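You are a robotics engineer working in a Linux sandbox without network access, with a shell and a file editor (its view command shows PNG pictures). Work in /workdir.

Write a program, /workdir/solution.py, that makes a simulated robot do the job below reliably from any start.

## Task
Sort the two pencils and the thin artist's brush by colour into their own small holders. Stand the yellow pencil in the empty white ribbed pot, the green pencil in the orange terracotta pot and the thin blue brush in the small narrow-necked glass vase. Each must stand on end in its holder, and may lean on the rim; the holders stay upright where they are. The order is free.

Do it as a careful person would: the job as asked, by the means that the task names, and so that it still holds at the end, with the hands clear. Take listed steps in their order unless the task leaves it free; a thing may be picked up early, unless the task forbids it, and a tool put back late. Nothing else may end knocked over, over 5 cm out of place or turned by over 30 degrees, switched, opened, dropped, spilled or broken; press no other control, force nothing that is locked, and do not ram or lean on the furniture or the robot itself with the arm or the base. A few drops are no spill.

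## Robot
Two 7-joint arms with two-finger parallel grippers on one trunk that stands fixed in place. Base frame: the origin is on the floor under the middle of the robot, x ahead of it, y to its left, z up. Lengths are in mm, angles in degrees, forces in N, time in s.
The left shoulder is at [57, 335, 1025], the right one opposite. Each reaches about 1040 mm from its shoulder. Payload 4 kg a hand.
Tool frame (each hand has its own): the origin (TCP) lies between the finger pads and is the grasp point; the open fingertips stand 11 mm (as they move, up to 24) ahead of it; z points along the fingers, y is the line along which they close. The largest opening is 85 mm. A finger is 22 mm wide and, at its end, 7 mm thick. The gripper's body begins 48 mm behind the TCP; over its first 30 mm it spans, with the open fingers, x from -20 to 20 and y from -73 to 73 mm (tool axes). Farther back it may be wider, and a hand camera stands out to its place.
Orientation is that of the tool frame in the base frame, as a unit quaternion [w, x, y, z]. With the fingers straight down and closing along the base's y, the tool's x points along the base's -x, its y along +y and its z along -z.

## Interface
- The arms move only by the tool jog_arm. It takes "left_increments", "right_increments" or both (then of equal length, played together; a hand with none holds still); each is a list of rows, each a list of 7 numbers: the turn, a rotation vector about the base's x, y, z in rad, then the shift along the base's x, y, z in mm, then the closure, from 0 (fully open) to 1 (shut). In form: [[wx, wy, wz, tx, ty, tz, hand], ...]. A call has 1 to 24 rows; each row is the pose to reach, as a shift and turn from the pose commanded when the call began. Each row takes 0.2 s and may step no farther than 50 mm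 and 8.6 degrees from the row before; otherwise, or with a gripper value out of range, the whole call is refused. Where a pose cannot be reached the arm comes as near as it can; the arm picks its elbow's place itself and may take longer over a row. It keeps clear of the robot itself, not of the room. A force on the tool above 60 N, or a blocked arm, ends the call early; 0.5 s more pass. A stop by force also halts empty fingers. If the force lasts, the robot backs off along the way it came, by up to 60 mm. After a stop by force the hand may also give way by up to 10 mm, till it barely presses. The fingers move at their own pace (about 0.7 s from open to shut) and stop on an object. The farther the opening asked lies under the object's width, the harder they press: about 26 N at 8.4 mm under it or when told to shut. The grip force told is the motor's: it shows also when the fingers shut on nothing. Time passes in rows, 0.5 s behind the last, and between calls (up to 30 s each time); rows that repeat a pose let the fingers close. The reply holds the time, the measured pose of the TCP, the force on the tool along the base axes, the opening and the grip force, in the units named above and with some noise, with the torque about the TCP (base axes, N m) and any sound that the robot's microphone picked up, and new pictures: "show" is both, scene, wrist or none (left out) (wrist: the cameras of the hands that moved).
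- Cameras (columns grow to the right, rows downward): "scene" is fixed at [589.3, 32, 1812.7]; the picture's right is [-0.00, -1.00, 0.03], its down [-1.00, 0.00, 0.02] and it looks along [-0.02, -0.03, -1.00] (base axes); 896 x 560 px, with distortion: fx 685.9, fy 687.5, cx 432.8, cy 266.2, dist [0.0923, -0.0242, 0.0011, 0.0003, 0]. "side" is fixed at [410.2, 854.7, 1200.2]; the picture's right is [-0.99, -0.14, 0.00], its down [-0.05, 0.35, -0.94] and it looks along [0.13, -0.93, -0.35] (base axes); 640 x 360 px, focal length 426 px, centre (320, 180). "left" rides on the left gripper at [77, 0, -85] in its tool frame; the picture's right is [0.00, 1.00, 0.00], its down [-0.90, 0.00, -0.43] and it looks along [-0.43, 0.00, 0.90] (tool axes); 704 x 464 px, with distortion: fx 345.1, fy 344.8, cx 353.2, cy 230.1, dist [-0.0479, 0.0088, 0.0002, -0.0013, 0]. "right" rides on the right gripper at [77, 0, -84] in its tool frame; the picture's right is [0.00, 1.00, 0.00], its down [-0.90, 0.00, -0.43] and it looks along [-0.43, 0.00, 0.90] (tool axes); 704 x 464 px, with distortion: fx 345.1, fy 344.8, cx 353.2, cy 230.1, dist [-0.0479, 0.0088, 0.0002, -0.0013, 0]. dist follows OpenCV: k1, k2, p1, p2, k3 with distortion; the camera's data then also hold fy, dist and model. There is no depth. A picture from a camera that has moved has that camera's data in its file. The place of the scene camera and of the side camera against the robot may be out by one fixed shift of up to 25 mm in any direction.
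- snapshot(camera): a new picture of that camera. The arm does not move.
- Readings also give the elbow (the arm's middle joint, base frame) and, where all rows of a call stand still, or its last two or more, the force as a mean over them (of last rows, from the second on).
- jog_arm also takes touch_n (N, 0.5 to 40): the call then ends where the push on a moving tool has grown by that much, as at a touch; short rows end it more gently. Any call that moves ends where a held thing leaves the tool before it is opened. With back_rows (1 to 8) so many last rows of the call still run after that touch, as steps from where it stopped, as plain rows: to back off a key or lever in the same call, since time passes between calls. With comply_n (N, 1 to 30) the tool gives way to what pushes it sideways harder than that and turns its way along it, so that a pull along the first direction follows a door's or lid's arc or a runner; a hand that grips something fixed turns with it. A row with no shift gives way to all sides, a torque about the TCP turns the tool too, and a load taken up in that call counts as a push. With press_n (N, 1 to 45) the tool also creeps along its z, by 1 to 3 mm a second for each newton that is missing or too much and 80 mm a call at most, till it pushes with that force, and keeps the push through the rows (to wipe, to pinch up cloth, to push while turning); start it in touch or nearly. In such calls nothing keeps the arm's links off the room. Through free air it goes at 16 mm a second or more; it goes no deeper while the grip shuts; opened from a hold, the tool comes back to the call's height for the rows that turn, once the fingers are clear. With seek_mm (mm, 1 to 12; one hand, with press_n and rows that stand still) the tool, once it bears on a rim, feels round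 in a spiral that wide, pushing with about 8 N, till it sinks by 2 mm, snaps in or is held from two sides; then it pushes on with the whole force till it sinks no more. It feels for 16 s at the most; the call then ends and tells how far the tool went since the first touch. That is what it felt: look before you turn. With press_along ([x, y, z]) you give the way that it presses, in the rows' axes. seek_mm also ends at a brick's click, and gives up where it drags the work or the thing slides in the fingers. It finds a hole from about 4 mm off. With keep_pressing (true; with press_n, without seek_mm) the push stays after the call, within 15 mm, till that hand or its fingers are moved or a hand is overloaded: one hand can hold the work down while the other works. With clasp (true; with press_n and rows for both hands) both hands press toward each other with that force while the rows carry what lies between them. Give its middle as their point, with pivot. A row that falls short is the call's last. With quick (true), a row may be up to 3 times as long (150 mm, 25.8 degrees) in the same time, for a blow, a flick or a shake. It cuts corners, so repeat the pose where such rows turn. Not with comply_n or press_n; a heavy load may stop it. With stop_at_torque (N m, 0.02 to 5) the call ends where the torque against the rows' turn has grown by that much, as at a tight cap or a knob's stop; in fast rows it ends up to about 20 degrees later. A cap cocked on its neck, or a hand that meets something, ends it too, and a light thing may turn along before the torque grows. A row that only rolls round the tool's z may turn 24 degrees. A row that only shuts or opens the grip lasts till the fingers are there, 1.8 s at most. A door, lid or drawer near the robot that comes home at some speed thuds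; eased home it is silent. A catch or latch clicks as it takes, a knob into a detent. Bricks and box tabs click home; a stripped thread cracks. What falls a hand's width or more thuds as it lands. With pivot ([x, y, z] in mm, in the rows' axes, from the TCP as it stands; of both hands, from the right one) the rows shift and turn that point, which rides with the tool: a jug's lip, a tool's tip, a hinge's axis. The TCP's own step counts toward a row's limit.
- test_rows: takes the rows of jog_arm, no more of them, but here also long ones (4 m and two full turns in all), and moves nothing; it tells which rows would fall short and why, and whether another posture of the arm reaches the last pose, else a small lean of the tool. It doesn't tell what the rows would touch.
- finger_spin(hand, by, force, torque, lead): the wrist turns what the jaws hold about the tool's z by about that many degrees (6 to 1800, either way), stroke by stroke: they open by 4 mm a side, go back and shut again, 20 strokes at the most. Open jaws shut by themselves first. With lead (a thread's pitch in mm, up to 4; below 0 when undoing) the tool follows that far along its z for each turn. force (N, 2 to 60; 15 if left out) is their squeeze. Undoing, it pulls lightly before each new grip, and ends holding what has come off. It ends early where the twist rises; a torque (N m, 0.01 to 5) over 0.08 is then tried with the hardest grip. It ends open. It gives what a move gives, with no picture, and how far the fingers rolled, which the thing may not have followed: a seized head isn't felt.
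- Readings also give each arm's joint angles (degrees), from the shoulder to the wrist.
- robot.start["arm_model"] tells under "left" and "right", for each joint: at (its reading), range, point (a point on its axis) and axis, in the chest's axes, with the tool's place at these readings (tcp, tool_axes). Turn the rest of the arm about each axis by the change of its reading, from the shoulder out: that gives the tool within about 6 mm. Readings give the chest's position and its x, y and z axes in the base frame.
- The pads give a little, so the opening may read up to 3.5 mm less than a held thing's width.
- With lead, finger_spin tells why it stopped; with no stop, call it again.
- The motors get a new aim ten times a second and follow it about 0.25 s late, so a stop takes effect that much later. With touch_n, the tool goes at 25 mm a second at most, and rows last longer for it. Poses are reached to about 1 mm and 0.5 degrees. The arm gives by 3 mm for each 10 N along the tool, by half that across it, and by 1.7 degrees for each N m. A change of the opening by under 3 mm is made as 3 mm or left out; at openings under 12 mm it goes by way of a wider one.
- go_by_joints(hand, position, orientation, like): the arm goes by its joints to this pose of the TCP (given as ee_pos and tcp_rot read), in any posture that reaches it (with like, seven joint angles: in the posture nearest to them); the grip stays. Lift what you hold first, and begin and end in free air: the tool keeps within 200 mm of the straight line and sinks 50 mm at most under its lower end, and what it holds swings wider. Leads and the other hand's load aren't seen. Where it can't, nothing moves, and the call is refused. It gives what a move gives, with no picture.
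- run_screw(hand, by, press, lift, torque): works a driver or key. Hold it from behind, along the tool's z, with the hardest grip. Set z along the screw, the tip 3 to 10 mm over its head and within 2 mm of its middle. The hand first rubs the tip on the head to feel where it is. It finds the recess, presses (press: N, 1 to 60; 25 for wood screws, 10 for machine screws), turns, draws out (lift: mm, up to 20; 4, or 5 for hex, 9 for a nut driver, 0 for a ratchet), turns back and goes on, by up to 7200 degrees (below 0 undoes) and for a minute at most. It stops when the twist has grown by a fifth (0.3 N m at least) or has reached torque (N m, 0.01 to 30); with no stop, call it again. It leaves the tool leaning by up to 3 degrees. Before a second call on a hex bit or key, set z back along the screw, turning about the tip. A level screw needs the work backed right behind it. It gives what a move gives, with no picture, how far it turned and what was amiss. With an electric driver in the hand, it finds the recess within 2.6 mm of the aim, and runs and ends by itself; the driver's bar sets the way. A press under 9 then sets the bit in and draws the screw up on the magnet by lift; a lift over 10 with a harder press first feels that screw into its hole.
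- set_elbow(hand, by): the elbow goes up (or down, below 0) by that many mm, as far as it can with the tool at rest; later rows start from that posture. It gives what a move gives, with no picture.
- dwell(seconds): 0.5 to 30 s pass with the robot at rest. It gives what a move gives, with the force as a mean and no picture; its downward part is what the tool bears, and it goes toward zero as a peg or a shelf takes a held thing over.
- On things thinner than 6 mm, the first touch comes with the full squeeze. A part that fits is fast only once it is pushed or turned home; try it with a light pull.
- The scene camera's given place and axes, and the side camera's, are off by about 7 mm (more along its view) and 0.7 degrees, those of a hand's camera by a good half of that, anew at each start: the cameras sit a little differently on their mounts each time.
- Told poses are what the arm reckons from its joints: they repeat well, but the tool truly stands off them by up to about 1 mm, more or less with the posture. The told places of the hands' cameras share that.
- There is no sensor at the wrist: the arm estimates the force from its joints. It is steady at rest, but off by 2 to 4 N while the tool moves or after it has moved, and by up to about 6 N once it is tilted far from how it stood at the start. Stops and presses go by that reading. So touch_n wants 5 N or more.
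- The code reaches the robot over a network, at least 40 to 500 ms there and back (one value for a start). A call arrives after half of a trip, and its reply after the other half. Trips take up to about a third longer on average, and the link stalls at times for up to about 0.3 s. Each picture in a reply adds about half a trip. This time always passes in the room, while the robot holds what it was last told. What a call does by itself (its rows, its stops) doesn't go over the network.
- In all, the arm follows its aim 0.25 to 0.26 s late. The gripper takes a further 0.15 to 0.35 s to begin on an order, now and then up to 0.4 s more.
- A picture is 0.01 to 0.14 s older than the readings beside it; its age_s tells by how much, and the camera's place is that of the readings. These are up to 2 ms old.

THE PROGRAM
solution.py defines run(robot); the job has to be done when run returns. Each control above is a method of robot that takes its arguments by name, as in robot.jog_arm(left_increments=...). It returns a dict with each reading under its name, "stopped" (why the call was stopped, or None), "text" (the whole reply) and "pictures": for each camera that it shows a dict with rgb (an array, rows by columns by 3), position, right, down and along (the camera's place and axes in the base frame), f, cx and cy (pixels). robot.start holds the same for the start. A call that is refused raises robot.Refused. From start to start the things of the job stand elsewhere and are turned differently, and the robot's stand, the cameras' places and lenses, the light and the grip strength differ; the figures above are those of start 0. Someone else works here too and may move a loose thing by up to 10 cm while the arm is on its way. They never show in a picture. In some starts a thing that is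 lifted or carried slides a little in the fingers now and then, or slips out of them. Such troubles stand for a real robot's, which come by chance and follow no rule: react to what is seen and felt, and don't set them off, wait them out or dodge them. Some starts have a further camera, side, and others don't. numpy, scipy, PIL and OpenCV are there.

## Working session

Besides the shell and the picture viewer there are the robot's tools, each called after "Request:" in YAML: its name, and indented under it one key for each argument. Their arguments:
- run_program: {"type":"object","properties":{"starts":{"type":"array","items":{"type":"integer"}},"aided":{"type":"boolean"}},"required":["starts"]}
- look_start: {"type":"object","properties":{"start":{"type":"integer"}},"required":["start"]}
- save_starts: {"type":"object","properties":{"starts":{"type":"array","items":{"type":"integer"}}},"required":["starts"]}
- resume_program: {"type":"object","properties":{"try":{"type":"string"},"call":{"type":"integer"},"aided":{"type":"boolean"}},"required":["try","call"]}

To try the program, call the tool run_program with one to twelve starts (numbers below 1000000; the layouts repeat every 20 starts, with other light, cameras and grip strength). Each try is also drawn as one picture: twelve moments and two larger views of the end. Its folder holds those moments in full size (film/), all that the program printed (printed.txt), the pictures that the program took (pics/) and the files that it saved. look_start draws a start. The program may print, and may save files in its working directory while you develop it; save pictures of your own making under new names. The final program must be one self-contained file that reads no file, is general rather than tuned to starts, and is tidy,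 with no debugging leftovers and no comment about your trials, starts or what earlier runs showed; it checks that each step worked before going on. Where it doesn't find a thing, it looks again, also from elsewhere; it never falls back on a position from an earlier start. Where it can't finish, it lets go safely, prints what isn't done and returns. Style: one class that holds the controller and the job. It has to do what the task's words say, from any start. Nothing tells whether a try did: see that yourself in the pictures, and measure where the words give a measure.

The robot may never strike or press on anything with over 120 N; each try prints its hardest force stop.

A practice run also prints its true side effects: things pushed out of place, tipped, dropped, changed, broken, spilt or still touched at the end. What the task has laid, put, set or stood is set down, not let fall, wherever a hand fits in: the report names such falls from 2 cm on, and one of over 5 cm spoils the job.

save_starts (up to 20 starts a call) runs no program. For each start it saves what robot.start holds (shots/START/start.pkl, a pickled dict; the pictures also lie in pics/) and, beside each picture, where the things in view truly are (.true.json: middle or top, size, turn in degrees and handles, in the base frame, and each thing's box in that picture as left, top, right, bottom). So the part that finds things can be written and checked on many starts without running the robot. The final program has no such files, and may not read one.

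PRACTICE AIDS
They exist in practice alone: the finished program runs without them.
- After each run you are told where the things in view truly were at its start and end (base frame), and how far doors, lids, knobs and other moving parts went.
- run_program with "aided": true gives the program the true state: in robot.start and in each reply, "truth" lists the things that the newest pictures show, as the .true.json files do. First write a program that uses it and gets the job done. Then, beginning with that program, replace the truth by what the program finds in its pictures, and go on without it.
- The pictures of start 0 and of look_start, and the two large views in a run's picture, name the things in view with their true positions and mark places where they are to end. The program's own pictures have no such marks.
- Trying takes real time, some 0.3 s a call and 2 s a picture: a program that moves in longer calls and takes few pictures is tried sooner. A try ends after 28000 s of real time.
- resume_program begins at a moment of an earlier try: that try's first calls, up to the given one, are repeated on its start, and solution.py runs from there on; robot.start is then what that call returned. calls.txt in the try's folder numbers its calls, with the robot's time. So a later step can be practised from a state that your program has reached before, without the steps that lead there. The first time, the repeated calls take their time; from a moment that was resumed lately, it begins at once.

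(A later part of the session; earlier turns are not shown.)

```bash
cd /workdir && cat dev/p1_head.py && cat dev/p5_job.py
```

```text
"""Stand two pencils and an artist's brush in their holders.

The three cameras are calibrated against each other on the grain of the table, and stereo
views from the hands give a map of the clutter. One hand pinches a stick near its upper end
and turns it upright over the holder; the other hand's camera measures how the stick sits in
the fingers and where the mouth is, while the stick is lowered and set down.

Lengths are in mm and angles in degrees, in the base frame unless said otherwise.
"""
import contextlib
import itertools
from types import SimpleNamespace as Record

import cv2
import numpy as np
from scipy import ndimage
from scipy.optimize import least_squares
from scipy.spatial.transform import Rotation

TABLE = 760.0
UP = np.array([0.0, 0.0, 1.0])
SIDE = {"left": 1, "right": -1}
OTHER = {"left": "right", "right": "left"}
CAMERAS = ("left", "right", "scene")
FULL_OPENING = 85.0
FINGERTIP = 24.0
PAD_HALF = 11.0
CAMERA_AT = np.array([77.0, 0.0, -85.0])
PINCH_AT = np.array([0.0, 0.0, 19.0])
PINCH = 24.0
FETCH = 30.0
RELEASE = 40.0
HOVER = 100.0
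ATTEMPTS = 9
SEARCH_PLACES = [(540, 230), (540, -230), (780, 130), (780, -180), (960, 0)]
CELL = 8.0
ROOM_CORNER = np.array([200.0, -1000.0, 720.0])
ROOM_CELLS = (160, 250, 100)

# Holders: heights of rim and floor; radii of the rim's ridge, of the mouth and of the floor;
# the outline as stacked cylinders (radius, top); how well a stick must be lined up (play); and
# the lean and the foot's offset from the middle with which it comes to rest against the rim.
WHITE_POT = dict(name="white ribbed pot", tint="grey", rim=852.0, floor=765.5, ring=51.0, mouth=49.0,
                 base=42.0, outline=[(56, 853)], play=2.0, lean=7.7, offset=33.0)
CLAY_POT = dict(name="terracotta pot", tint="clay", rim=857.0, floor=766.0, ring=56.0, mouth=52.0,
                base=37.0, outline=[(59, 858)], play=2.0, lean=10.4, offset=31.0)
VASE = dict(name="glass vase", tint=None, rim=909.0, floor=772.0, ring=10.8, mouth=8.0,
            base=24.0, outline=[(35, 815), (24, 845), (13, 910)], play=1.3, lean=0.0, offset=0.0)

# Sticks: whole length, the painted part and the place of the grip, all measured from the
# blunt end (the eraser, or the tail of the handle); and how much paint may be too faint to see.
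PENCIL = dict(length=174.0, paint=(24.0, 160.0), grip=140.0, faint=14.0, radius=3.8, reversible=True)
BRUSH = dict(length=224.0, paint=(0.0, 164.5), grip=163.0, faint=60.0, radius=4.6, reversible=False)
JOBS = [(dict(PENCIL, name="yellow pencil", tint="yellow"), WHITE_POT),
        (dict(PENCIL, name="green pencil", tint="green"), CLAY_POT),
        (dict(BRUSH, name="blue brush", tint="blue"), VASE)]


# ---------------------------------------------------------------------------- geometry

def unit(v):
    v = np.asarray(v, float)
    return v / np.maximum(np.linalg.norm(v, axis=-1, keepdims=True), 1e-9)


def turn(axis, degrees):
    """Rotation matrices about one axis, for one angle or an array of them."""
    x, y, z = unit(axis)
    k = np.array([[0, -z, y], [z, 0, -x], [-y, x, 0]])
    a = np.radians(degrees)[..., None, None]
    return np.eye(3) + np.sin(a) * k + (1 - np.cos(a)) * (k @ k)


def heading(degrees):
    a = np.radians(degrees)
    return np.array([np.cos(a), np.sin(a), 0.0])


def bearing(v):
    return np.degrees(np.arctan2(v[..., 1], v[..., 0]))


def wrap(degrees):
    return (degrees + 180) % 360 - 180


def angle_between(a, b):
    return float(np.degrees(np.arccos(np.clip(unit(a) @ unit(b), -1, 1))))


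def hand_axes(yaw, pitch):
    """Tool axes with the camera's side toward yaw and the fingers raised from straight down
    toward that side by pitch."""
    return turn(UP, yaw) @ turn([0, -1, 0], pitch) @ np.diag([1.0, -1.0, -1.0])


def hand_spheres(opening):
    """Spheres (x, y, z, radius) in the tool frame that cover the hand; the fingers come first."""
    fingers = [(0, s * (opening / 2 + 6), z, 12) for s in (1, -1) for z in (12, -4, -20)]
    links = [(0, s * y, z, 18) for s in (1, -1)
             for y, z in ((34 + opening / 4, -48), (52 + opening / 12, -70), (26, -85))]
    rest = [(0, 0, -62, 22), (0, 0, -125, 41), (-40, 0, -106, 29), (79, 0, -105, 22),
            (52, 0, -120, 14), (56, 24, -157, 27), (56, -24, -157, 27), (0, 0, -175, 43),
            (0, 0, -215, 43), (0, 0, -255, 47), (0, 0, -310, 68)]
    return np.array(fingers + links + rest, float)


def grid(origin, across, down, columns, rows):
    return (np.asarray(origin, float) + np.arange(rows)[:, None, None] * np.asarray(down, float)
            + np.arange(columns)[None, :, None] * np.asarray(across, float))


def level_grid(corner, size, z, step):
    """Points of a level rectangle: rows run along x, columns along y."""
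    return grid((corner[0], corner[1], z), (0, step, 0), (step, 0, 0),
                int(size[1] / step) + 1, int(size[0] / step) + 1)


# ---------------------------------------------------------------------------- kinematics

def make_arm(model, chest, chest_axes):
    arm = Record(at=np.array(model["at"]), limits=np.array(model["range"]),
                 points=chest + np.array(model["point"]) @ chest_axes,
                 axes=np.array(model["axis"]) @ chest_axes,
                 tcp=chest + np.array(model["tcp"]) @ chest_axes,
                 tool=Rotation.from_matrix((np.array(model["tool_axes"]) @ chest_axes).T).as_matrix())
    tcp, arm.upright_tool, points, axes = forward(arm, np.zeros(7))
    arm.signs = np.sign(axes[:, 1] + axes[:, 2])
    arm.shoulder = np.array([points[0, 0], points[0, 1], points[1, 2]])
    arm.lengths = np.diff([points[1, 2], points[3, 2], points[5, 2], tcp[2]])
    return arm


def forward(arm, q):
    """Tool position and axes, and each joint's point and axis, for joint angles (..., 7)."""
    rot = np.broadcast_to(np.eye(3), q.shape[:-1] + (3, 3))
    shift = np.zeros(q.shape[:-1] + (3,))
    points, axes = [], []
    for i in range(7):
        points.append(rot @ arm.points[i] + shift)
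        axes.append(rot @ arm.axes[i])
        rot = rot @ turn(arm.axes[i], q[..., i] - arm.at[i])
        shift = points[-1] - rot @ arm.points[i]
    return rot @ arm.tcp + shift, rot @ arm.tool, np.stack(points, -2), np.stack(axes, -2)


def postures(arm, p, rot):
    """Joint angles (n, k, 7), elbows (n, k, 3) and costs (n, k) of k postures for n poses.

    The small side offsets of the links are left out. The cost is infinite out of reach, and
    grows near the joints' ends, near full stretch and as the elbow swings away from the top."""
    upper, fore, hand = arm.lengths
    swivel, back, flip = (a.ravel() for a in np.meshgrid(np.arange(-60, 61, 15), (0, 1), (0, 1)))
    line = (p - hand * rot[:, :, 2] - arm.shoulder)[:, None]
    span = np.linalg.norm(line, axis=-1, keepdims=True)
    way = line / span
    along = (span ** 2 + upper ** 2 - fore ** 2) / (2 * span)
    top = unit(UP - way * way[..., 2:])
    a = np.radians(swivel)[:, None]
    elbow = way * along + np.sqrt(np.maximum(upper ** 2 - along ** 2, 0)) * (
        top * np.cos(a) + np.cross(way, top) * np.sin(a))
    frame, q = np.eye(3), []
    for link, other_way in ((elbow, back), (line - elbow, 0), (rot[:, None, :, 2], flip)):
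        local = (unit(link)[..., None, :] @ frame)[..., 0, :]
        q.append(wrap(bearing(local) + 180 * other_way))
        q.append(np.degrees(np.arccos(np.clip(local[..., 2], -1, 1))) * (1 - 2 * other_way))
        frame = frame @ turn(UP, q[-2]) @ turn([0, 1, 0], q[-1])
    rest = np.swapaxes(frame, -1, -2) @ (rot @ arm.upright_tool.T)[:, None]
    q = np.stack(q + [bearing(rest[..., 0])], -1) * arm.signs
    margin = np.minimum(q - arm.limits[:, 0], arm.limits[:, 1] - q)
    cost = ((np.maximum(22 - margin, 0) / 10) ** 2).sum(-1) + (swivel / 50) ** 2
    cost += (q[..., 2] / 120) ** 2 + (q[..., 0] / 150) ** 2 + (q[..., 4] / 200) ** 2
    spare = upper + fore - span[..., 0]
    cost += (np.maximum(45 - spare, 0) / 20) ** 2
    cost[(margin.min(-1) < 4) | (along[..., 0] > upper) | (spare < 8)] = np.inf
    return q, arm.shoulder + elbow, cost


def arm_spheres(arm, p, rot, elbow, opening):
    """Centres (..., s, 3) and radii (s) of spheres that cover the hand and the arm."""
    hand = hand_spheres(opening)
    centres = p[..., None, :] + hand[:, :3] @ np.swapaxes(rot, -1, -2)
    wrist, elbow = centres[..., -1:, :], elbow[..., None, :]
    t = np.array([0.25, 0.5, 0.75, 1.0])[:, None]
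    links = [wrist + t * (elbow - wrist), elbow + t * (arm.shoulder - elbow)]
    return (np.concatenate([centres] + links, -2),
            np.r_[hand[:, 3], 52, 52, 58, 72, 62, 58, 58, 70])

    # ------------------------------------------------------------------------ planning

    @staticmethod
    def grip_pose(stick, lying, flipped, tilt):
        """Pose of the hand with its fingertips on the table round the stick, and the hold
        that this gives. The hand leans by tilt toward the end that will be the upper one."""
        way = -lying.way if flipped else lying.way
        tip = lying.blunt + lying.way * stick["length"] * flipped
        reach = stick["grip"] - 6 * flipped
        rot = hand_axes(bearing(way), -tilt)
        corner = np.array([PAD_HALF, 0, FINGERTIP])
        p = tip + way * (reach + PAD_HALF * max(1 - tilt / 30, 0.3)) - rot @ corner
        p[2] = TABLE - (rot @ corner)[2]
        return p, rot, Record(stick=stick, flipped=flipped, tip=(tip - p) @ rot, way=way @ rot,
                              reach=(p + rot @ PINCH_AT - tip) @ way)

    def stand_poses(self, hold, holder, rot):
        """Tool positions with the stick's tip over the mouth, and on the holder's floor."""
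        aside = holder["offset"] * unit((rot @ hold.way) * (1, 1, 0))
        above = self.rims[holder["name"]] + 30 * UP + aside - rot @ hold.tip
        return above, above - (30 + holder["rim"] - holder["floor"]) * UP

    def plan_stand(self, hand, hold, holder):
        """Ways to hold the stick over and in its holder: tool axes, first posture and cost."""
        pitch = np.degrees(np.arctan2(hold.way[0], -hold.way[2]))
        rot, extra = [], []
        for yaw in range(-180, 180, 12):
            for toward in (0, 45, -45, 90, -90, 180) if holder["lean"] else (0,):
                rot.append(turn(heading(yaw + toward + 90), holder["lean"]) @ hand_axes(yaw, pitch))
                extra.append(abs(toward) / 120)
        rot = np.array(rot)
        above, down = self.stand_poses(hold, holder, rot)
        back = down - 55 * rot[:, :, 2]
        q, cost = self.rate(hand, [(above, rot, 8), (down, rot, RELEASE), (back, rot, RELEASE),
                                   (back + 60 * UP, rot, FULL_OPENING)])
        return rot, q[0], cost + extra

    def plan_pick(self, stick, lying, holder):
        """Grips on a lying stick from which it can be stood in its holder, the best first."""
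        plans = []
        for hand in SIDE:
            for flipped in (False, True)[:1 + stick["reversible"]]:
                for tilt in (0, 10, 20, 30):
                    p, rot, hold = self.grip_pose(stick, lying, flipped, tilt)
                    stages = [((p + HOVER * UP)[None], rot[None], FULL_OPENING), (p[None], rot[None], PINCH)]
                    q, cost = self.rate(hand, stages)
                    if not np.isfinite(cost[0]):
                        continue
                    _, ends, costs = self.plan_stand(hand, hold, holder)
                    total = cost[0] + (costs + (((ends - q[0]) / 150) ** 2).sum(-1)).min()
                    total += ((tilt - 17) / 12) ** 2 + 4 * flipped
                    if np.isfinite(total):
                        plans.append(Record(hand=hand, flipped=flipped, tilt=tilt, hover=q[0, 0], cost=total))
        return sorted(plans, key=lambda plan: plan.cost)

    def plan_fetch(self, stick, place):
        """Any grips on a stick, however it lies or leans, the best first."""
        level = unit(np.cross(UP, place.way + (1e-6, 0, 0)))
        poses, extra = [], []
        for along, side, tilt, roll in itertools.product(
                np.linspace(30, stick["length"] - 30, 9), (1, -1), (-25, 0, 20, 35, 50),
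                (0,) if place.flat else range(-180, 180, 30)):
            rot = np.column_stack([side * place.way, -side * level, np.cross(level, place.way)])
            rot = turn(place.way, roll) @ rot @ turn([0, 1, 0], -tilt)
            p = place.blunt + along * place.way - rot @ PINCH_AT * (1 if place.flat else 0.6)
            lift = max(TABLE - self.lowest_point(p, rot, 0 if place.flat else 8), 0)
            if place.flat or lift < 8:
                poses.append((p + (TABLE - self.lowest_point(p, rot, 0) if place.flat else lift) * UP, rot))
                extra.append(((along - 0.6 * stick["length"]) / 45) ** 2 + ((tilt - 12) / 20) ** 2)
        if not poses:
            return []
        p, rot = (np.array(part) for part in zip(*poses))
        plans = []
        for hand in SIDE:
            stages = [(p - 75 * rot[:, :, 2], rot, FETCH), (p, rot, FETCH), (p + 120 * UP, rot, 8)]
            q, cost = self.rate(hand, stages)
            plans += [Record(hand=hand, p=p[i], rot=rot[i], hover=q[0, i], cost=cost[i] + extra[i])
                      for i in np.nonzero(np.isfinite(cost))[0]]
        return sorted(plans, key=lambda plan: plan.cost)

    @staticmethod
    def lowest_point(p, rot, half_opening):
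        return p[2] + FINGERTIP * rot[2, 2] - PAD_HALF * abs(rot[2, 0]) - half_opening * abs(rot[2, 1])

    def plan_lay(self, hand, holder):
        """Poses that lay the held stick on a free part of the table, the best first; for the
        first of them it is made sure that the stick can be stood in its holder from there."""
        hold = self.held[hand]
        stick, points = hold.stick, self.stick_points(hold)
        others = [lying.blunt + np.linspace(0, 2, 12)[:, None] * (lying.middle - lying.blunt)
                  for name, lying in self.lying.items() if lying is not None and name != stick["name"]]
        level = np.degrees(np.arctan2(hold.way[0], -hold.way[2])) % 180 - 90
        plans = []
        for x, y, yaw in itertools.product((90, 130, 170), range(-280, 330, 60), range(0, 360, 30)):
            rot = hand_axes(yaw, level)
            p = np.array([self.front + x, y, 0]) - rot @ points[4]
            p[2] += TABLE - self.lowest_point(p, rot, 0)
            laid = p + points @ rot.T
            gap = min([self.room_gap(laid).min(), 3 * (laid[:, 0].min() - self.front + 25)]
                      + [2 * np.linalg.norm(laid[:, None] - other, axis=-1).min() for other in others])
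            if gap > 50:
                cost = max(150 - gap, 0) / 20 + abs(y - self.rims[holder["name"]][1]) / 300
                plans.append(Record(p=p, rot=rot, laid=laid[::-1] if hold.flipped else laid, cost=cost))
        if not plans:
            return []
        p, rot = np.array([plan.p for plan in plans]), np.array([plan.rot for plan in plans])
        q, costs = self.rate(hand, [(p + HOVER * UP, rot, 8), (p, rot, PINCH)])
        for plan, hover, cost in zip(plans, q[0], costs):
            plan.hover, plan.cost = hover, plan.cost + cost + (((hover - self.joints(hand)) / 150) ** 2).sum()
        plans = sorted((plan for plan in plans if np.isfinite(plan.cost)), key=lambda plan: plan.cost)
        for plan in plans[:24:3]:
            lying = Record(blunt=plan.laid[0], way=unit(plan.laid[-1] - plan.laid[0]))
            if self.plan_pick(stick, lying, holder):
                return [plan] + plans
        return plans

    def plan_watch(self, hand, targets, heights, other, facing=None, keep_off=()):
        """Postures from which a hand's camera sees the targets past the other arm, the best first.

        facing is the normal of a plane that must not be seen edge on; keep_off lists shifts
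        that the other arm is yet to make."""
        azimuth, height, distance, roll = (a.ravel() for a in np.meshgrid(
            np.arange(0, 360, 20), heights, (270, 350, 450, 580), (-45, 0, 45)))
        aimed = turn(UP, azimuth) @ turn([0, 1, 0], height)
        rot = aimed @ turn([1, 0, 0], roll) @ hand_axes(0, 103)
        eyes = targets.mean(0) - aimed[:, :, 0] * distance[:, None]
        extra = (distance / 330) ** 2 + (roll / 70) ** 2
        if facing is not None:
            squarely = np.abs(aimed[:, :, 0] @ facing)
            extra += np.where(squarely < 0.4, np.inf, 6 * (1 - squarely) ** 2)
        shares = np.linspace(0, 0.94, 25)[:, None, None]
        lines = eyes[:, None, None] + shares * (targets - eyes[:, None, None])
        for centre, radius in zip(other[0][6:31], other[1][6:31]):
            extra[np.linalg.norm(lines - centre, axis=-1).min((1, 2)) < radius] = np.inf
        keep = np.isfinite(extra) & (self.room_gap(lines[:, :21]).min((1, 2)) > 3)
        if not keep.any():
            return []
        p, rot = (eyes - rot @ CAMERA_AT)[keep], rot[keep]
        (q,), cost = self.rate(hand, [(p, rot, FULL_OPENING)], other)
        cost += extra[keep] + (((q - self.joints(hand)) / 250) ** 2).sum(-1)
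        elbows = forward(self.arms[hand], q)[2][:, 3]
        centres, sizes = arm_spheres(self.arms[hand], p, rot, elbows, FULL_OPENING)
        for shift in keep_off:
            for centre, radius in zip(other[0] + shift, other[1]):
                cost[(np.linalg.norm(centres - centre, axis=-1) - sizes).min(1) < radius + 30] = np.inf
        return [Record(q=q[i], cost=cost[i]) for i in np.argsort(cost) if np.isfinite(cost[i])]

    def plan_aim(self, hand, holder, q):
        """Postures for the other arm to watch the stick, held in posture q, go into its holder."""
        p, rot = forward(self.arms[hand], q)[:2]
        points = p + self.stick_points(self.held[hand]) @ rot.T
        targets = np.array([self.rims[holder["name"]] + 5 * UP, points[0], points[5]])
        return self.plan_watch(OTHER[hand], targets, (35, 45, 55), self.body(hand, q), rot[:, 1],
                               [-150 * UP, -150 * UP - 60 * rot[:, 2]])

    def plan_carry(self, hand, holder, failed):
        """Ways to hold the stick over its holder in the other camera's sight, the best first.

        failed lists the directions of the fingers with which it has gone wrong."""
        rot, q, cost = self.plan_stand(hand, self.held[hand], holder)
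        cost += (((q - self.joints(hand)) / 150) ** 2).sum(-1)
        for way in failed:
            cost += 2 * (rot[:, :, 2] @ way > np.cos(np.radians(20)))
        plans = []
        while np.isfinite(cost.min()) and len(plans) < 6:
            i = cost.argmin()
            spots = self.plan_aim(hand, holder, q[i])
            if spots:
                plans.append(Record(q=q[i], rot=rot[i], cost=cost[i] + spots[0].cost))
            cost[rot[:, :, 2] @ rot[i, :, 2] > np.cos(np.radians(15))] = np.inf
        return sorted(plans, key=lambda plan: plan.cost)
```

```bash
cd /workdir && cat dev/p6_job.py
```

```text
    # ------------------------------------------------------------------------ looking

    def overview(self):
        """Pictures of the table with both arms out of the way; follows holders that moved."""
        for hand in SIDE:
            self.park(hand)
        views = [self.look(camera) for camera in CAMERAS]
        for _, holder in JOBS:
            self.follow_holder(views, holder)
        return views

    def follow_holder(self, views, holder):
        """Update a holder's place from new views. Tells whether they show it."""
        known = self.rims.get(holder["name"])
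        if known is not None:
            rim = find_rim(views, holder, known, reach=8)
            if rim is not None and np.linalg.norm(rim.centre - known) < 4:
                return True
        rim = find_rim(views, holder, known)
        if rim is None or rim.count < 2:
            return False
        self.rims[holder["name"]] = rim.centre
        return True

    def close_views(self, target):
        """Pictures of a place from close by, one from each hand that can get there."""
        views, targets = [], np.array([target, target + 70 * UP])
        for hand in SIDE:
            spots = self.plan_watch(hand, targets, (50, 65), self.body(OTHER[hand]))
            if any(self.swing(hand, spot.q) for spot in spots[:4]):
                views.append(self.look(hand))
            self.park(hand)
        return views

    @staticmethod
    def places_to_search(last):
        places = SEARCH_PLACES if last is None else [last[:2]] + SEARCH_PLACES
        return [np.array([x, y, TABLE + 60.0]) for x, y in places]

    def locate_holder(self, views, holder):
        """Find a holder, from close by if the views don't show it. Tells whether it was found."""
        if self.follow_holder(views, holder):
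            return True
        for place in self.places_to_search(self.rims.get(holder["name"])):
            rim = find_rim(views + self.close_views(place), holder)
            if rim is not None and rim.count >= 2:
                self.rims[holder["name"]] = rim.centre
                return True
        return False

    def locate_stick(self, views, stick):
        """Where a stick lies or leans, from close by if the views don't show it; or None."""
        found = self.lying[stick["name"]]
        for place in self.places_to_search(self.last_seen.get(stick["name"])):
            if found is None:
                more = views + self.close_views(place)
                found = find_agreed(more, stick) or find_propped(more, stick, place)
        return found

    def look_between_fingers(self, hand, stick, lying, flipped):
        """The lying stick's place from close up; None if it isn't where it is expected.

        The end of the paint next to the grip gives the place along it, unless glare hides it."""
        view = self.look(hand)
        view.clear[2:-2, 2:-2] = 255
        way = -lying.way if flipped else lying.way
        at = stick["paint"][0 if flipped else 1]
        expected = lying.blunt + lying.way * at
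        side = np.cross(UP, way)
        paint = trace_paint(view, stick, grid(expected - 150 * way - 30 * side, way, side, 190, 60), expected)
        if paint is None:
            return None
        low, high = sorted(paint.ends, key=lambda end: end @ way)
        line, short = unit(high - low), (expected - high) @ way
        if short > 5 and paint.length + short < np.ptp(stick["paint"]) + 9:
            high = high + line * short
        if np.linalg.norm(high - expected) > 9 or angle_between(line, way) > 6:
            return None
        way = -line if flipped else line
        return Record(blunt=high - way * at, way=way, middle=high + way * (stick["length"] / 2 - at))

    def measure_hold(self, hand, view):
        """Update how the stick sits in the fingers from the other hand's picture.

        It may have turned or slid down; a shorter reach means that its end can't be made out."""
        hold = self.held[hand]
        stick = hold.stick
        p, rot = self.pose(hand)
        points = grid(p + rot @ (-230, 0, -130), rot[:, 2], rot[:, 0], 350, 240)
        paint = trace_paint(view, stick, points, p + rot @ PINCH_AT)
        if paint is None:
            return False
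        ends = (paint.ends - p) @ rot
        far = int(np.linalg.norm(ends - PINCH_AT, axis=1).argmax())
        way = unit(ends[1 - far] - ends[far])
        bare = stick["length"] - stick["paint"][1] if hold.flipped else stick["paint"][0]
        tip = ends[far] - way * bare
        reach, aside = (PINCH_AT - tip) @ way, np.linalg.norm(np.cross(PINCH_AT - tip, way))
        if paint.length < 70 or aside > 18 or reach > stick["length"]:
            return False
        hold.tip, hold.way = tip - way * max(hold.reach - 3 - reach, 0), way
        return True

    # ------------------------------------------------------------------------ picking

    def reach_for(self, plans):
        """Bring a hand to the start of the first plan that it can get to. Gives that plan."""
        for plan in plans[:6]:
            if self.park(OTHER[plan.hand]) and self.swing(plan.hand, plan.hover):
                return plan
        return None

    def pick(self, stick, lying, plan):
        """Pinch the lying stick under the hand and lift it."""
        hand = plan.hand
        moved = RuntimeError(f"the {stick['name']} is not where it was seen")
        closer = find_lying(self.look(hand), stick, lying.middle)
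        if closer is None or np.linalg.norm(closer.middle - lying.middle) > 15:
            closer = self.look_between_fingers(hand, stick, lying, plan.flipped)
        if closer is None or angle_between(closer.way, lying.way) > 8:
            raise moved
        p, rot, _ = self.grip_pose(stick, closer, plan.flipped, plan.tilt)
        self.closure[hand] = 1 - PINCH / FULL_OPENING
        self.glide(hand, (p + 60 * UP, rot), (p + 16 * UP, rot), step=12)
        lying = self.look_between_fingers(hand, stick, closer, plan.flipped)
        if lying is None:
            raise moved
        p, rot, hold = self.grip_pose(stick, lying, plan.flipped, plan.tilt)
        self.glide(hand, (p + 13 * UP, rot), step=6)
        if self.lower(hand, p, rot, 7) > 3:
            raise RuntimeError(f"the fingers did not come down on the table round the {stick['name']}")
        self.fingers(hand, 0)
        if not 3 < self.opening(hand) < 12:
            raise RuntimeError(f"the fingers missed the {stick['name']}")
        self.held[hand] = hold
        self.lift(hand, p, rot)

    def lift(self, hand, p, rot):
        """Raise the stick; one at the table's edge is first brought in, close over the top."""
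        points = self.stick_points(self.held[hand]) @ rot.T
        wanted = max(self.front + 90 - (p + points)[:, 0].mean(), 0)
        for inward in np.linspace(wanted, 0, 4):
            low = p + (inward, 0, 14)
            stages = [(at[None], rot[None], 8) for at in (low, low + (HOVER - 14) * UP)]
            cost = self.rate(hand, stages, self.body(OTHER[hand]))[1][0]
            if cost < 8 and self.room_gap(low + points).min() > 15:
                break
        self.glide(hand, (p + 14 * UP, rot), step=5)
        self.glide(hand, (low, rot), (low + (HOVER - 14) * UP, rot), step=15)

    def lower(self, hand, p, rot, beyond):
        """Go down gently to a touch, at most so far beyond p. Gives the height over p there.

        An early touch counts only when it repeats, since the arm's force reading wanders."""
        height = np.inf
        while self.glide(hand, (p - beyond * UP, rot), step=2.5, touch=6):
            before, height = height, self.pose(hand)[0][2] - p[2]
            if height < 3 or before - height < 1.5:
                return height
        return -beyond

    def fetch(self, stick, place, holder, attempt):
        """Take a stick out of an awkward place by any grip, and lay it where there is room."""
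        plans = self.plan_fetch(stick, place)
        plan = self.reach_for(plans[min(2 * attempt, len(plans) // 2):])
        if plan is None:
            raise RuntimeError(f"there is no way to grip the {stick['name']}")
        hand, p, rot = plan.hand, plan.p, plan.rot
        self.fingers(hand, FETCH)
        self.glide(hand, (p - 12 * rot[:, 2], rot), step=5, touch=8)
        self.glide(hand, (p, rot), step=2.5, touch=8)
        self.fingers(hand, 0)
        if not 2 < self.opening(hand) < 12:
            raise RuntimeError(f"the fingers missed the {stick['name']}")
        p = self.pose(hand)[0]
        self.held[hand] = Record(stick=stick, flipped=False, tip=(place.blunt - p) @ rot, way=place.way @ rot)
        self.glide(hand, (p + 14 * UP, rot), step=5)
        self.glide(hand, (p + 120 * UP, rot), step=12)
        self.lay_down(hand, holder)

    def lay_down(self, hand, holder):
        self.park(OTHER[hand])
        name = self.held[hand].stick["name"]
        for plan in self.plan_lay(hand, holder)[:8]:
            if self.swing(hand, plan.hover):
                self.glide(hand, (plan.p + 14 * UP, plan.rot), step=5, touch=8)
                self.lower(hand, plan.p, plan.rot, 7)
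                self.held[hand], self.last_seen[name] = None, plan.p
                self.withdraw(hand, PINCH)
                return
        raise RuntimeError(f"there is no room to lay the {name} down")

    def withdraw(self, hand, opening):
        """Let go, draw the fingers straight back and rise."""
        self.fingers(hand, opening)
        p, rot = self.pose(hand)
        self.glide(hand, (p - 55 * rot[:, 2], rot), (p - 55 * rot[:, 2] + 60 * UP, rot), step=12)
        self.fingers(hand, FULL_OPENING)

    # ------------------------------------------------------------------------ standing

    def stand(self, hand, holder):
        """Stand the held stick in its holder; after a hitch, lift it clear and start over."""
        failed = []
        while len(failed) < 5:
            try:
                rot = self.carry(hand, holder, failed)
                self.insert(hand, holder, self.aim(hand, holder, rot, len(failed)))
                return
            except RuntimeError as trouble:
                if self.held[hand] is None:
                    raise
                print(f"Lining up again: {trouble}.")
            p, rot = self.pose(hand)
            failed.append(rot[:, 2])
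            rise = holder["rim"] + 30 - (p + rot @ self.held[hand].tip)[2]
            if rise > 0:
                self.glide(hand, (p + rise * UP, rot), step=8)
            self.park(OTHER[hand])
            self.follow_holder([self.look(camera) for camera in (OTHER[hand], "scene")], holder)
        raise RuntimeError(f"nothing could be stood in the {holder['name']}")

    def carry(self, hand, holder, failed):
        """Turn the stick upright over its holder. Gives the tool's axes there."""
        for plan in self.plan_carry(hand, holder, failed):
            if self.swing(hand, plan.q):
                return plan.rot
        raise RuntimeError(f"there is no way to the {holder['name']}")

    def aim(self, hand, holder, rot, attempt):
        """Line the stick up over the mouth by the other hand's camera. Gives the tool's axes."""
        hold, helper = self.held[hand], OTHER[hand]
        wanted = rot @ hold.way
        spots = self.plan_aim(hand, holder, self.joints(hand))
        if not any(self.swing(helper, spot.q) for spot in spots[min(3 * attempt, len(spots) // 2):][:4]):
            raise RuntimeError(f"there is no view of the {holder['name']}")
        for play in np.linspace(1, 1.75, 6) * holder["play"]:
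            view = self.look(helper)
            self.rims[holder["name"]] = self.check_rim(view, holder, 12)
            if not self.measure_hold(hand, view):
                break
            rot = Rotation.align_vectors([wanted], [rot @ hold.way])[0].as_matrix() @ rot
            above = self.stand_poses(hold, holder, rot)[0] - 14 * UP
            p, now = self.pose(hand)
            miss = above + rot @ hold.tip - p - now @ hold.tip
            askew = angle_between(now @ hold.way, wanted)
            if max(np.linalg.norm(miss * (1, 1, 0.3)), askew) < play:
                return rot
            lift = min(np.linalg.norm(miss[:2]), 20) * UP
            self.glide(hand, (above + lift, rot), (above, rot), step=8)
        raise RuntimeError(f"the {hold.stick['name']} could not be lined up with the {holder['name']}")

    def check_rim(self, view, holder, tolerance):
        """The rim's middle in this view, which has to show it where it is known to be."""
        known = self.rims[holder["name"]]
        rim = find_rim([view], holder, known, reach=12)
        if rim is None or np.linalg.norm(rim.centre - known) > tolerance:
            raise RuntimeError(f"the {holder['name']} is not where it was seen")
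        return rim.centre

    def insert(self, hand, holder, rot):
        """Lower the stick till it stands on the holder's floor, let go and draw back."""
        hold = self.held[hand]
        above, down = self.stand_poses(hold, holder, rot)
        if self.lower(hand, above - 45 * UP, rot, 0) > 3:
            raise RuntimeError(f"the {hold.stick['name']} met the rim of the {holder['name']}")
        self.check_rim(self.look(OTHER[hand]), holder, 5)
        self.glide(hand, (down + 20 * UP, rot), step=5, touch=6)
        if not -14 < self.lower(hand, down, rot, 15) < 18:
            raise RuntimeError(f"the {hold.stick['name']} did not meet the floor of the {holder['name']}")
        p, rot = self.pose(hand)
        self.standing[hold.stick["name"]] = tuple(p + self.stick_points(hold)[[0, -1]] @ rot.T)
        self.held[hand], self.last_seen[hold.stick["name"]] = None, p
        self.withdraw(hand, RELEASE)

    def confirm(self, views, stick, holder):
        """Tell whether the views show the stick standing in the holder, and note how."""
        found = holder["name"] in self.rims and find_standing(views, stick, holder, self.rims[holder["name"]])
        if found:
            self.standing[stick["name"]] = found
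        return bool(found)

    def inspect(self, views, stick, holder):
        """Tell whether the stick stands in its holder, looking closer if that is in doubt."""
        name = stick["name"]
        self.lying[name] = None
        if self.confirm(views, stick, holder):
            return True
        self.lying[name] = find_agreed(views, stick)
        if self.lying[name] is not None:
            self.last_seen[name] = self.lying[name].middle
        elif holder["name"] in self.rims:
            if self.confirm(views + self.close_views(self.rims[holder["name"]]), stick, holder):
                return True
        self.standing.pop(name, None)
        return False

    # ------------------------------------------------------------------------ the whole job

    def sort(self, views, stick, holder):
        """One go at a stick: into its holder or, if no grip allows that, to a better place."""
        attempt = self.tries[stick["name"]]
        place = self.locate_stick(views, stick) if self.locate_holder(views, holder) else None
        self.tries[stick["name"]] += 1 if place else ATTEMPTS // 2 + 1
        if place is None:
            raise RuntimeError(f"the {stick['name']} or the {holder['name']} is nowhere to be seen")
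        direct = place.flat and attempt % 5 < 4
        plan = self.reach_for(self.plan_pick(stick, place, holder)) if direct else None
        if plan is None:
            self.fetch(stick, place, holder, attempt)
        else:
            self.pick(stick, place, plan)
            self.stand(plan.hand, holder)

    def free_hands(self):
        """Put down what is held and bring both hands, open, to a safe height."""
        for hand in SIDE:
            if self.held[hand] is not None:
                self.lay_down(hand, next(holder for stick, holder in JOBS if stick is self.held[hand].stick))
            elif self.pose(hand)[0][2] < TABLE + 180 and self.opening(hand) < 80:
                self.withdraw(hand, PINCH)
            elif self.opening(hand) < 80:
                self.fingers(hand, FULL_OPENING)

    def give_up(self):
        """Set down what a hand still holds right where it is, and take the hands away."""
        for hand in SIDE:
            with contextlib.suppress(RuntimeError, self.robot.Refused):
                if self.held[hand] is not None:
                    p, rot = self.pose(hand)
                    self.glide(hand, (np.r_[p[:2], TABLE], rot), step=4, touch=6)
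                    self.held[hand] = None
                    self.withdraw(hand, PINCH)
                self.park(hand)

    def work(self):
        undone = JOBS
        for _ in range(len(JOBS) * ATTEMPTS + 3):
            try:
                self.free_hands()
                if self.clutter is None:
                    self.survey()
                views = self.overview()
                undone = [job for job in JOBS if not self.inspect(views, *job)]
                left = [job for job in undone if self.tries[job[0]["name"]] < ATTEMPTS]
                if not left:
                    break
                self.sort(views, *min(left, key=lambda job: self.tries[job[0]["name"]] // 3))
            except (RuntimeError, ValueError, self.robot.Refused) as trouble:
                print(f"Trying again: {trouble}.")
        if undone:
            self.give_up()
        for stick, holder in undone:
            print(f"Not done: the {stick['name']} does not stand in the {holder['name']}.")
```

View /workdir/runs/029_start203/film.png

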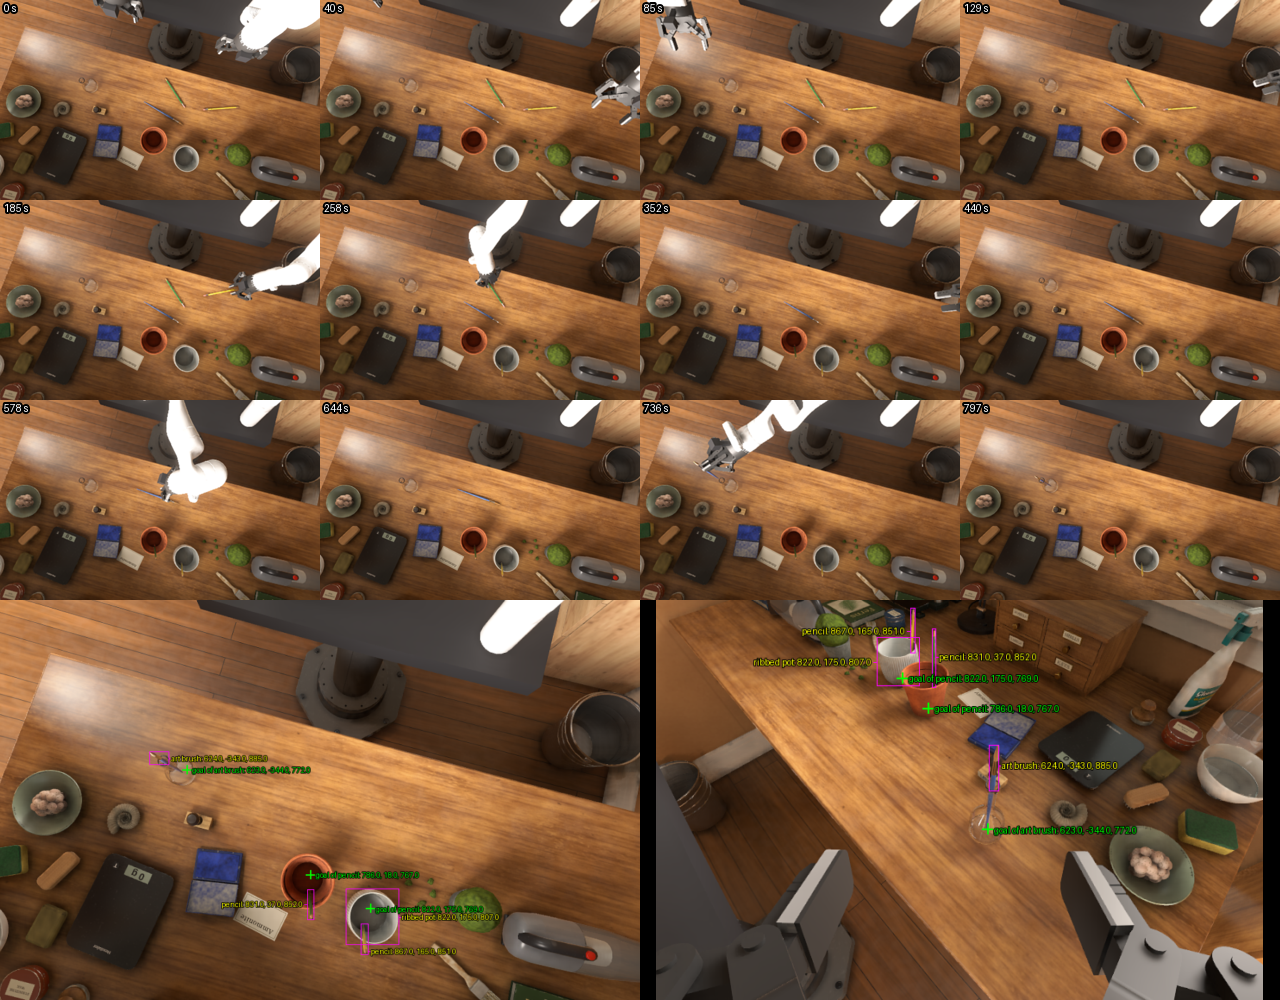

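```bash
cd /workdir && ls runs/029_start203/pics | grep png | tr '\n' ' '; echo; sed -n 140,330p runs/029_start203/calls.txt | cut -c1-150
```

```text
000_left.png 000_right.png 000_scene.png 000_side.png 005_left.png 009_left.png 012_left.png 014_left.png 018_left.png 021_left.png 023_left.png 027_left.png 031_right.png 035_right.png 038_right.png 040_right.png 044_right.png 047_right.png 049_right.png 053_right.png 054_scene.png 055_left.png 057_right.png 058_scene.png 064_left.png 066_left.png 075_left.png 076_right.png 077_scene.png 082_left.png 084_left.png 095_right.png 098_right.png 100_right.png 111_left.png 112_right.png 113_scene.png 116_left.png 118_left.png 129_right.png 131_right.png 133_right.png 144_left.png 145_right.png 146_scene.png 150_left.png 153_left.png 161_left.png 162_right.png 163_scene.png 167_left.png 169_left.png 177_left.png 178_right.png 180_scene.png 184_left.png 186_left.png 194_left.png 195_right.png 196_scene.png 200_left.png 202_left.png 210_left.png 211_right.png 212_scene.png 234_left.png 235_right.png 236_scene.png 239_right.png 241_right.png 254_left.png 255_right.png 256_scene.png 260_left.png 262_left.png 275_left.png 276_right.png 277_scene.png 281_left.png 283_left.png 296_left.png 297_right.png 298_scene.png 302_left.png 304_left.png 315_right.png 317_right.png 319_right.png 328_left.png 330_right.png 331_scene.png 334_left.png 338_right.png 
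140 375.4 s snapshot
141 377.7 s jog_arm
142 380.9 s jog_arm
143 383.9 s jog_arm
144 388.3 s go_by_joints
145 392.7 s go_by_joints
146 397.0 s go_by_joints
147 397.5 s snapshot
148 398.1 s snapshot
149 398.7 s snapshot
150 404.1 s go_by_joints
151 408.5 s go_by_joints
152 412.8 s go_by_joints
153 413.2 s snapshot
154 416.0 s jog_arm
155 416.4 s snapshot
156 418.8 s jog_arm
157 422.0 s jog_arm
158 424.9 s jog_arm
159 429.3 s go_by_joints
160 433.7 s go_by_joints
161 438.0 s go_by_joints
162 438.4 s snapshot
163 439.1 s snapshot
164 439.7 s snapshot
165 445.1 s go_by_joints
166 449.5 s go_by_joints
167 453.8 s go_by_joints
168 454.2 s snapshot
169 456.9 s jog_arm
170 457.4 s snapshot
171 459.8 s jog_arm
172 462.9 s jog_arm
173 465.8 s jog_arm
174 470.2 s go_by_joints
175 474.6 s go_by_joints
176 478.9 s go_by_joints
177 479.3 s snapshot
178 480.0 s snapshot
179 480.6 s snapshot
180 485.7 s go_by_joints
181 489.6 s go_by_joints
182 493.6 s go_by_joints
183 497.5 s go_by_joints
184 500.5 s jog_arm
185 504.0 s jog_arm
186 506.0 s jog_arm
187 508.7 s jog_arm
188 510.4 s jog_arm
189 513.0 s jog_arm
190 515.7 s go_by_joints
191 520.3 s jog_arm
192 523.0 s jog_arm
193 525.6 s jog_arm
194 528.7 s jog_arm
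195 531.8 s jog_arm
196 536.5 s go_by_joints
197 541.0 s go_by_joints
198 545.5 s go_by_joints
199 545.9 s snapshot
200 546.6 s snapshot
201 547.2 s snapshot
202 551.8 s go_by_joints
203 555.3 s go_by_joints
204 555.7 s snapshot
205 558.5 s jog_arm
206 558.9 s snapshot
207 560.3 s jog_arm
208 563.1 s jog_arm
209 565.9 s jog_arm
210 567.5 s jog_arm
211 569.9 s jog_arm
212 572.3 s go_by_joints
213 574.9 s jog_arm
214 578.2 s jog_arm
215 581.4 s jog_arm
216 584.9 s go_by_joints
217 588.2 s go_by_joints
218 588.7 s snapshot
219 589.3 s snapshot
220 589.9 s snapshot
221 595.6 s go_by_joints
222 600.2 s go_by_joints
223 604.8 s go_by_joints
224 605.3 s snapshot
225 608.1 s jog_arm
226 608.5 s snapshot
227 609.9 s jog_arm
228 612.6 s jog_arm
229 615.4 s jog_arm
230 616.9 s jog_arm
231 618.9 s jog_arm
232 621.6 s jog_arm
233 624.8 s jog_arm
234 627.6 s jog_arm
235 632.4 s go_by_joints
236 637.2 s go_by_joints
237 641.9 s go_by_joints
238 642.3 s snapshot
239 642.9 s snapshot
240 643.5 s snapshot
241 649.3 s go_by_joints
242 654.0 s go_by_joints
243 658.6 s go_by_joints
244 659.0 s snapshot
245 661.8 s jog_arm
246 662.2 s snapshot
247 663.6 s jog_arm
248 666.1 s jog_arm
249 668.8 s jog_arm
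250 670.5 s jog_arm
251 672.3 s jog_arm
252 674.8 s jog_arm
253 677.9 s jog_arm
254 680.8 s jog_arm
255 685.5 s go_by_joints
256 690.2 s go_by_joints
257 694.9 s go_by_joints
258 695.4 s snapshot
259 696.0 s snapshot
260 696.6 s snapshot
261 702.3 s go_by_joints
262 707.0 s go_by_joints
263 711.6 s go_by_joints
264 712.0 s snapshot
265 714.8 s jog_arm
266 715.3 s snapshot
267 716.6 s jog_arm
268 719.3 s jog_arm
269 722.0 s jog_arm
270 723.6 s jog_arm
271 726.1 s jog_arm
272 730.0 s go_by_joints
273 733.1 s go_by_joints
274 736.4 s go_by_joints
275 739.1 s go_by_joints
276 739.5 s snapshot
277 741.2 s jog_arm
278 741.7 s snapshot
279 745.6 s jog_arm
280 746.1 s snapshot
281 751.7 s jog_arm
282 755.3 s jog_arm
283 758.0 s jog_arm
284 761.2 s jog_arm
285 763.9 s jog_arm
286 768.1 s go_by_joints
287 772.3 s go_by_joints
288 774.8 s go_by_joints
289 775.3 s snapshot
290 775.9 s snapshot
291 776.5 s snapshot
292 780.9 s go_by_joints
293 784.0 s go_by_joints
294 784.4 s snapshot
295 788.0 s go_by_joints
296 791.1 s go_by_joints
297 793.8 s go_by_joints
298 794.2 s snapshot
299 797.1 s go_by_joints
```

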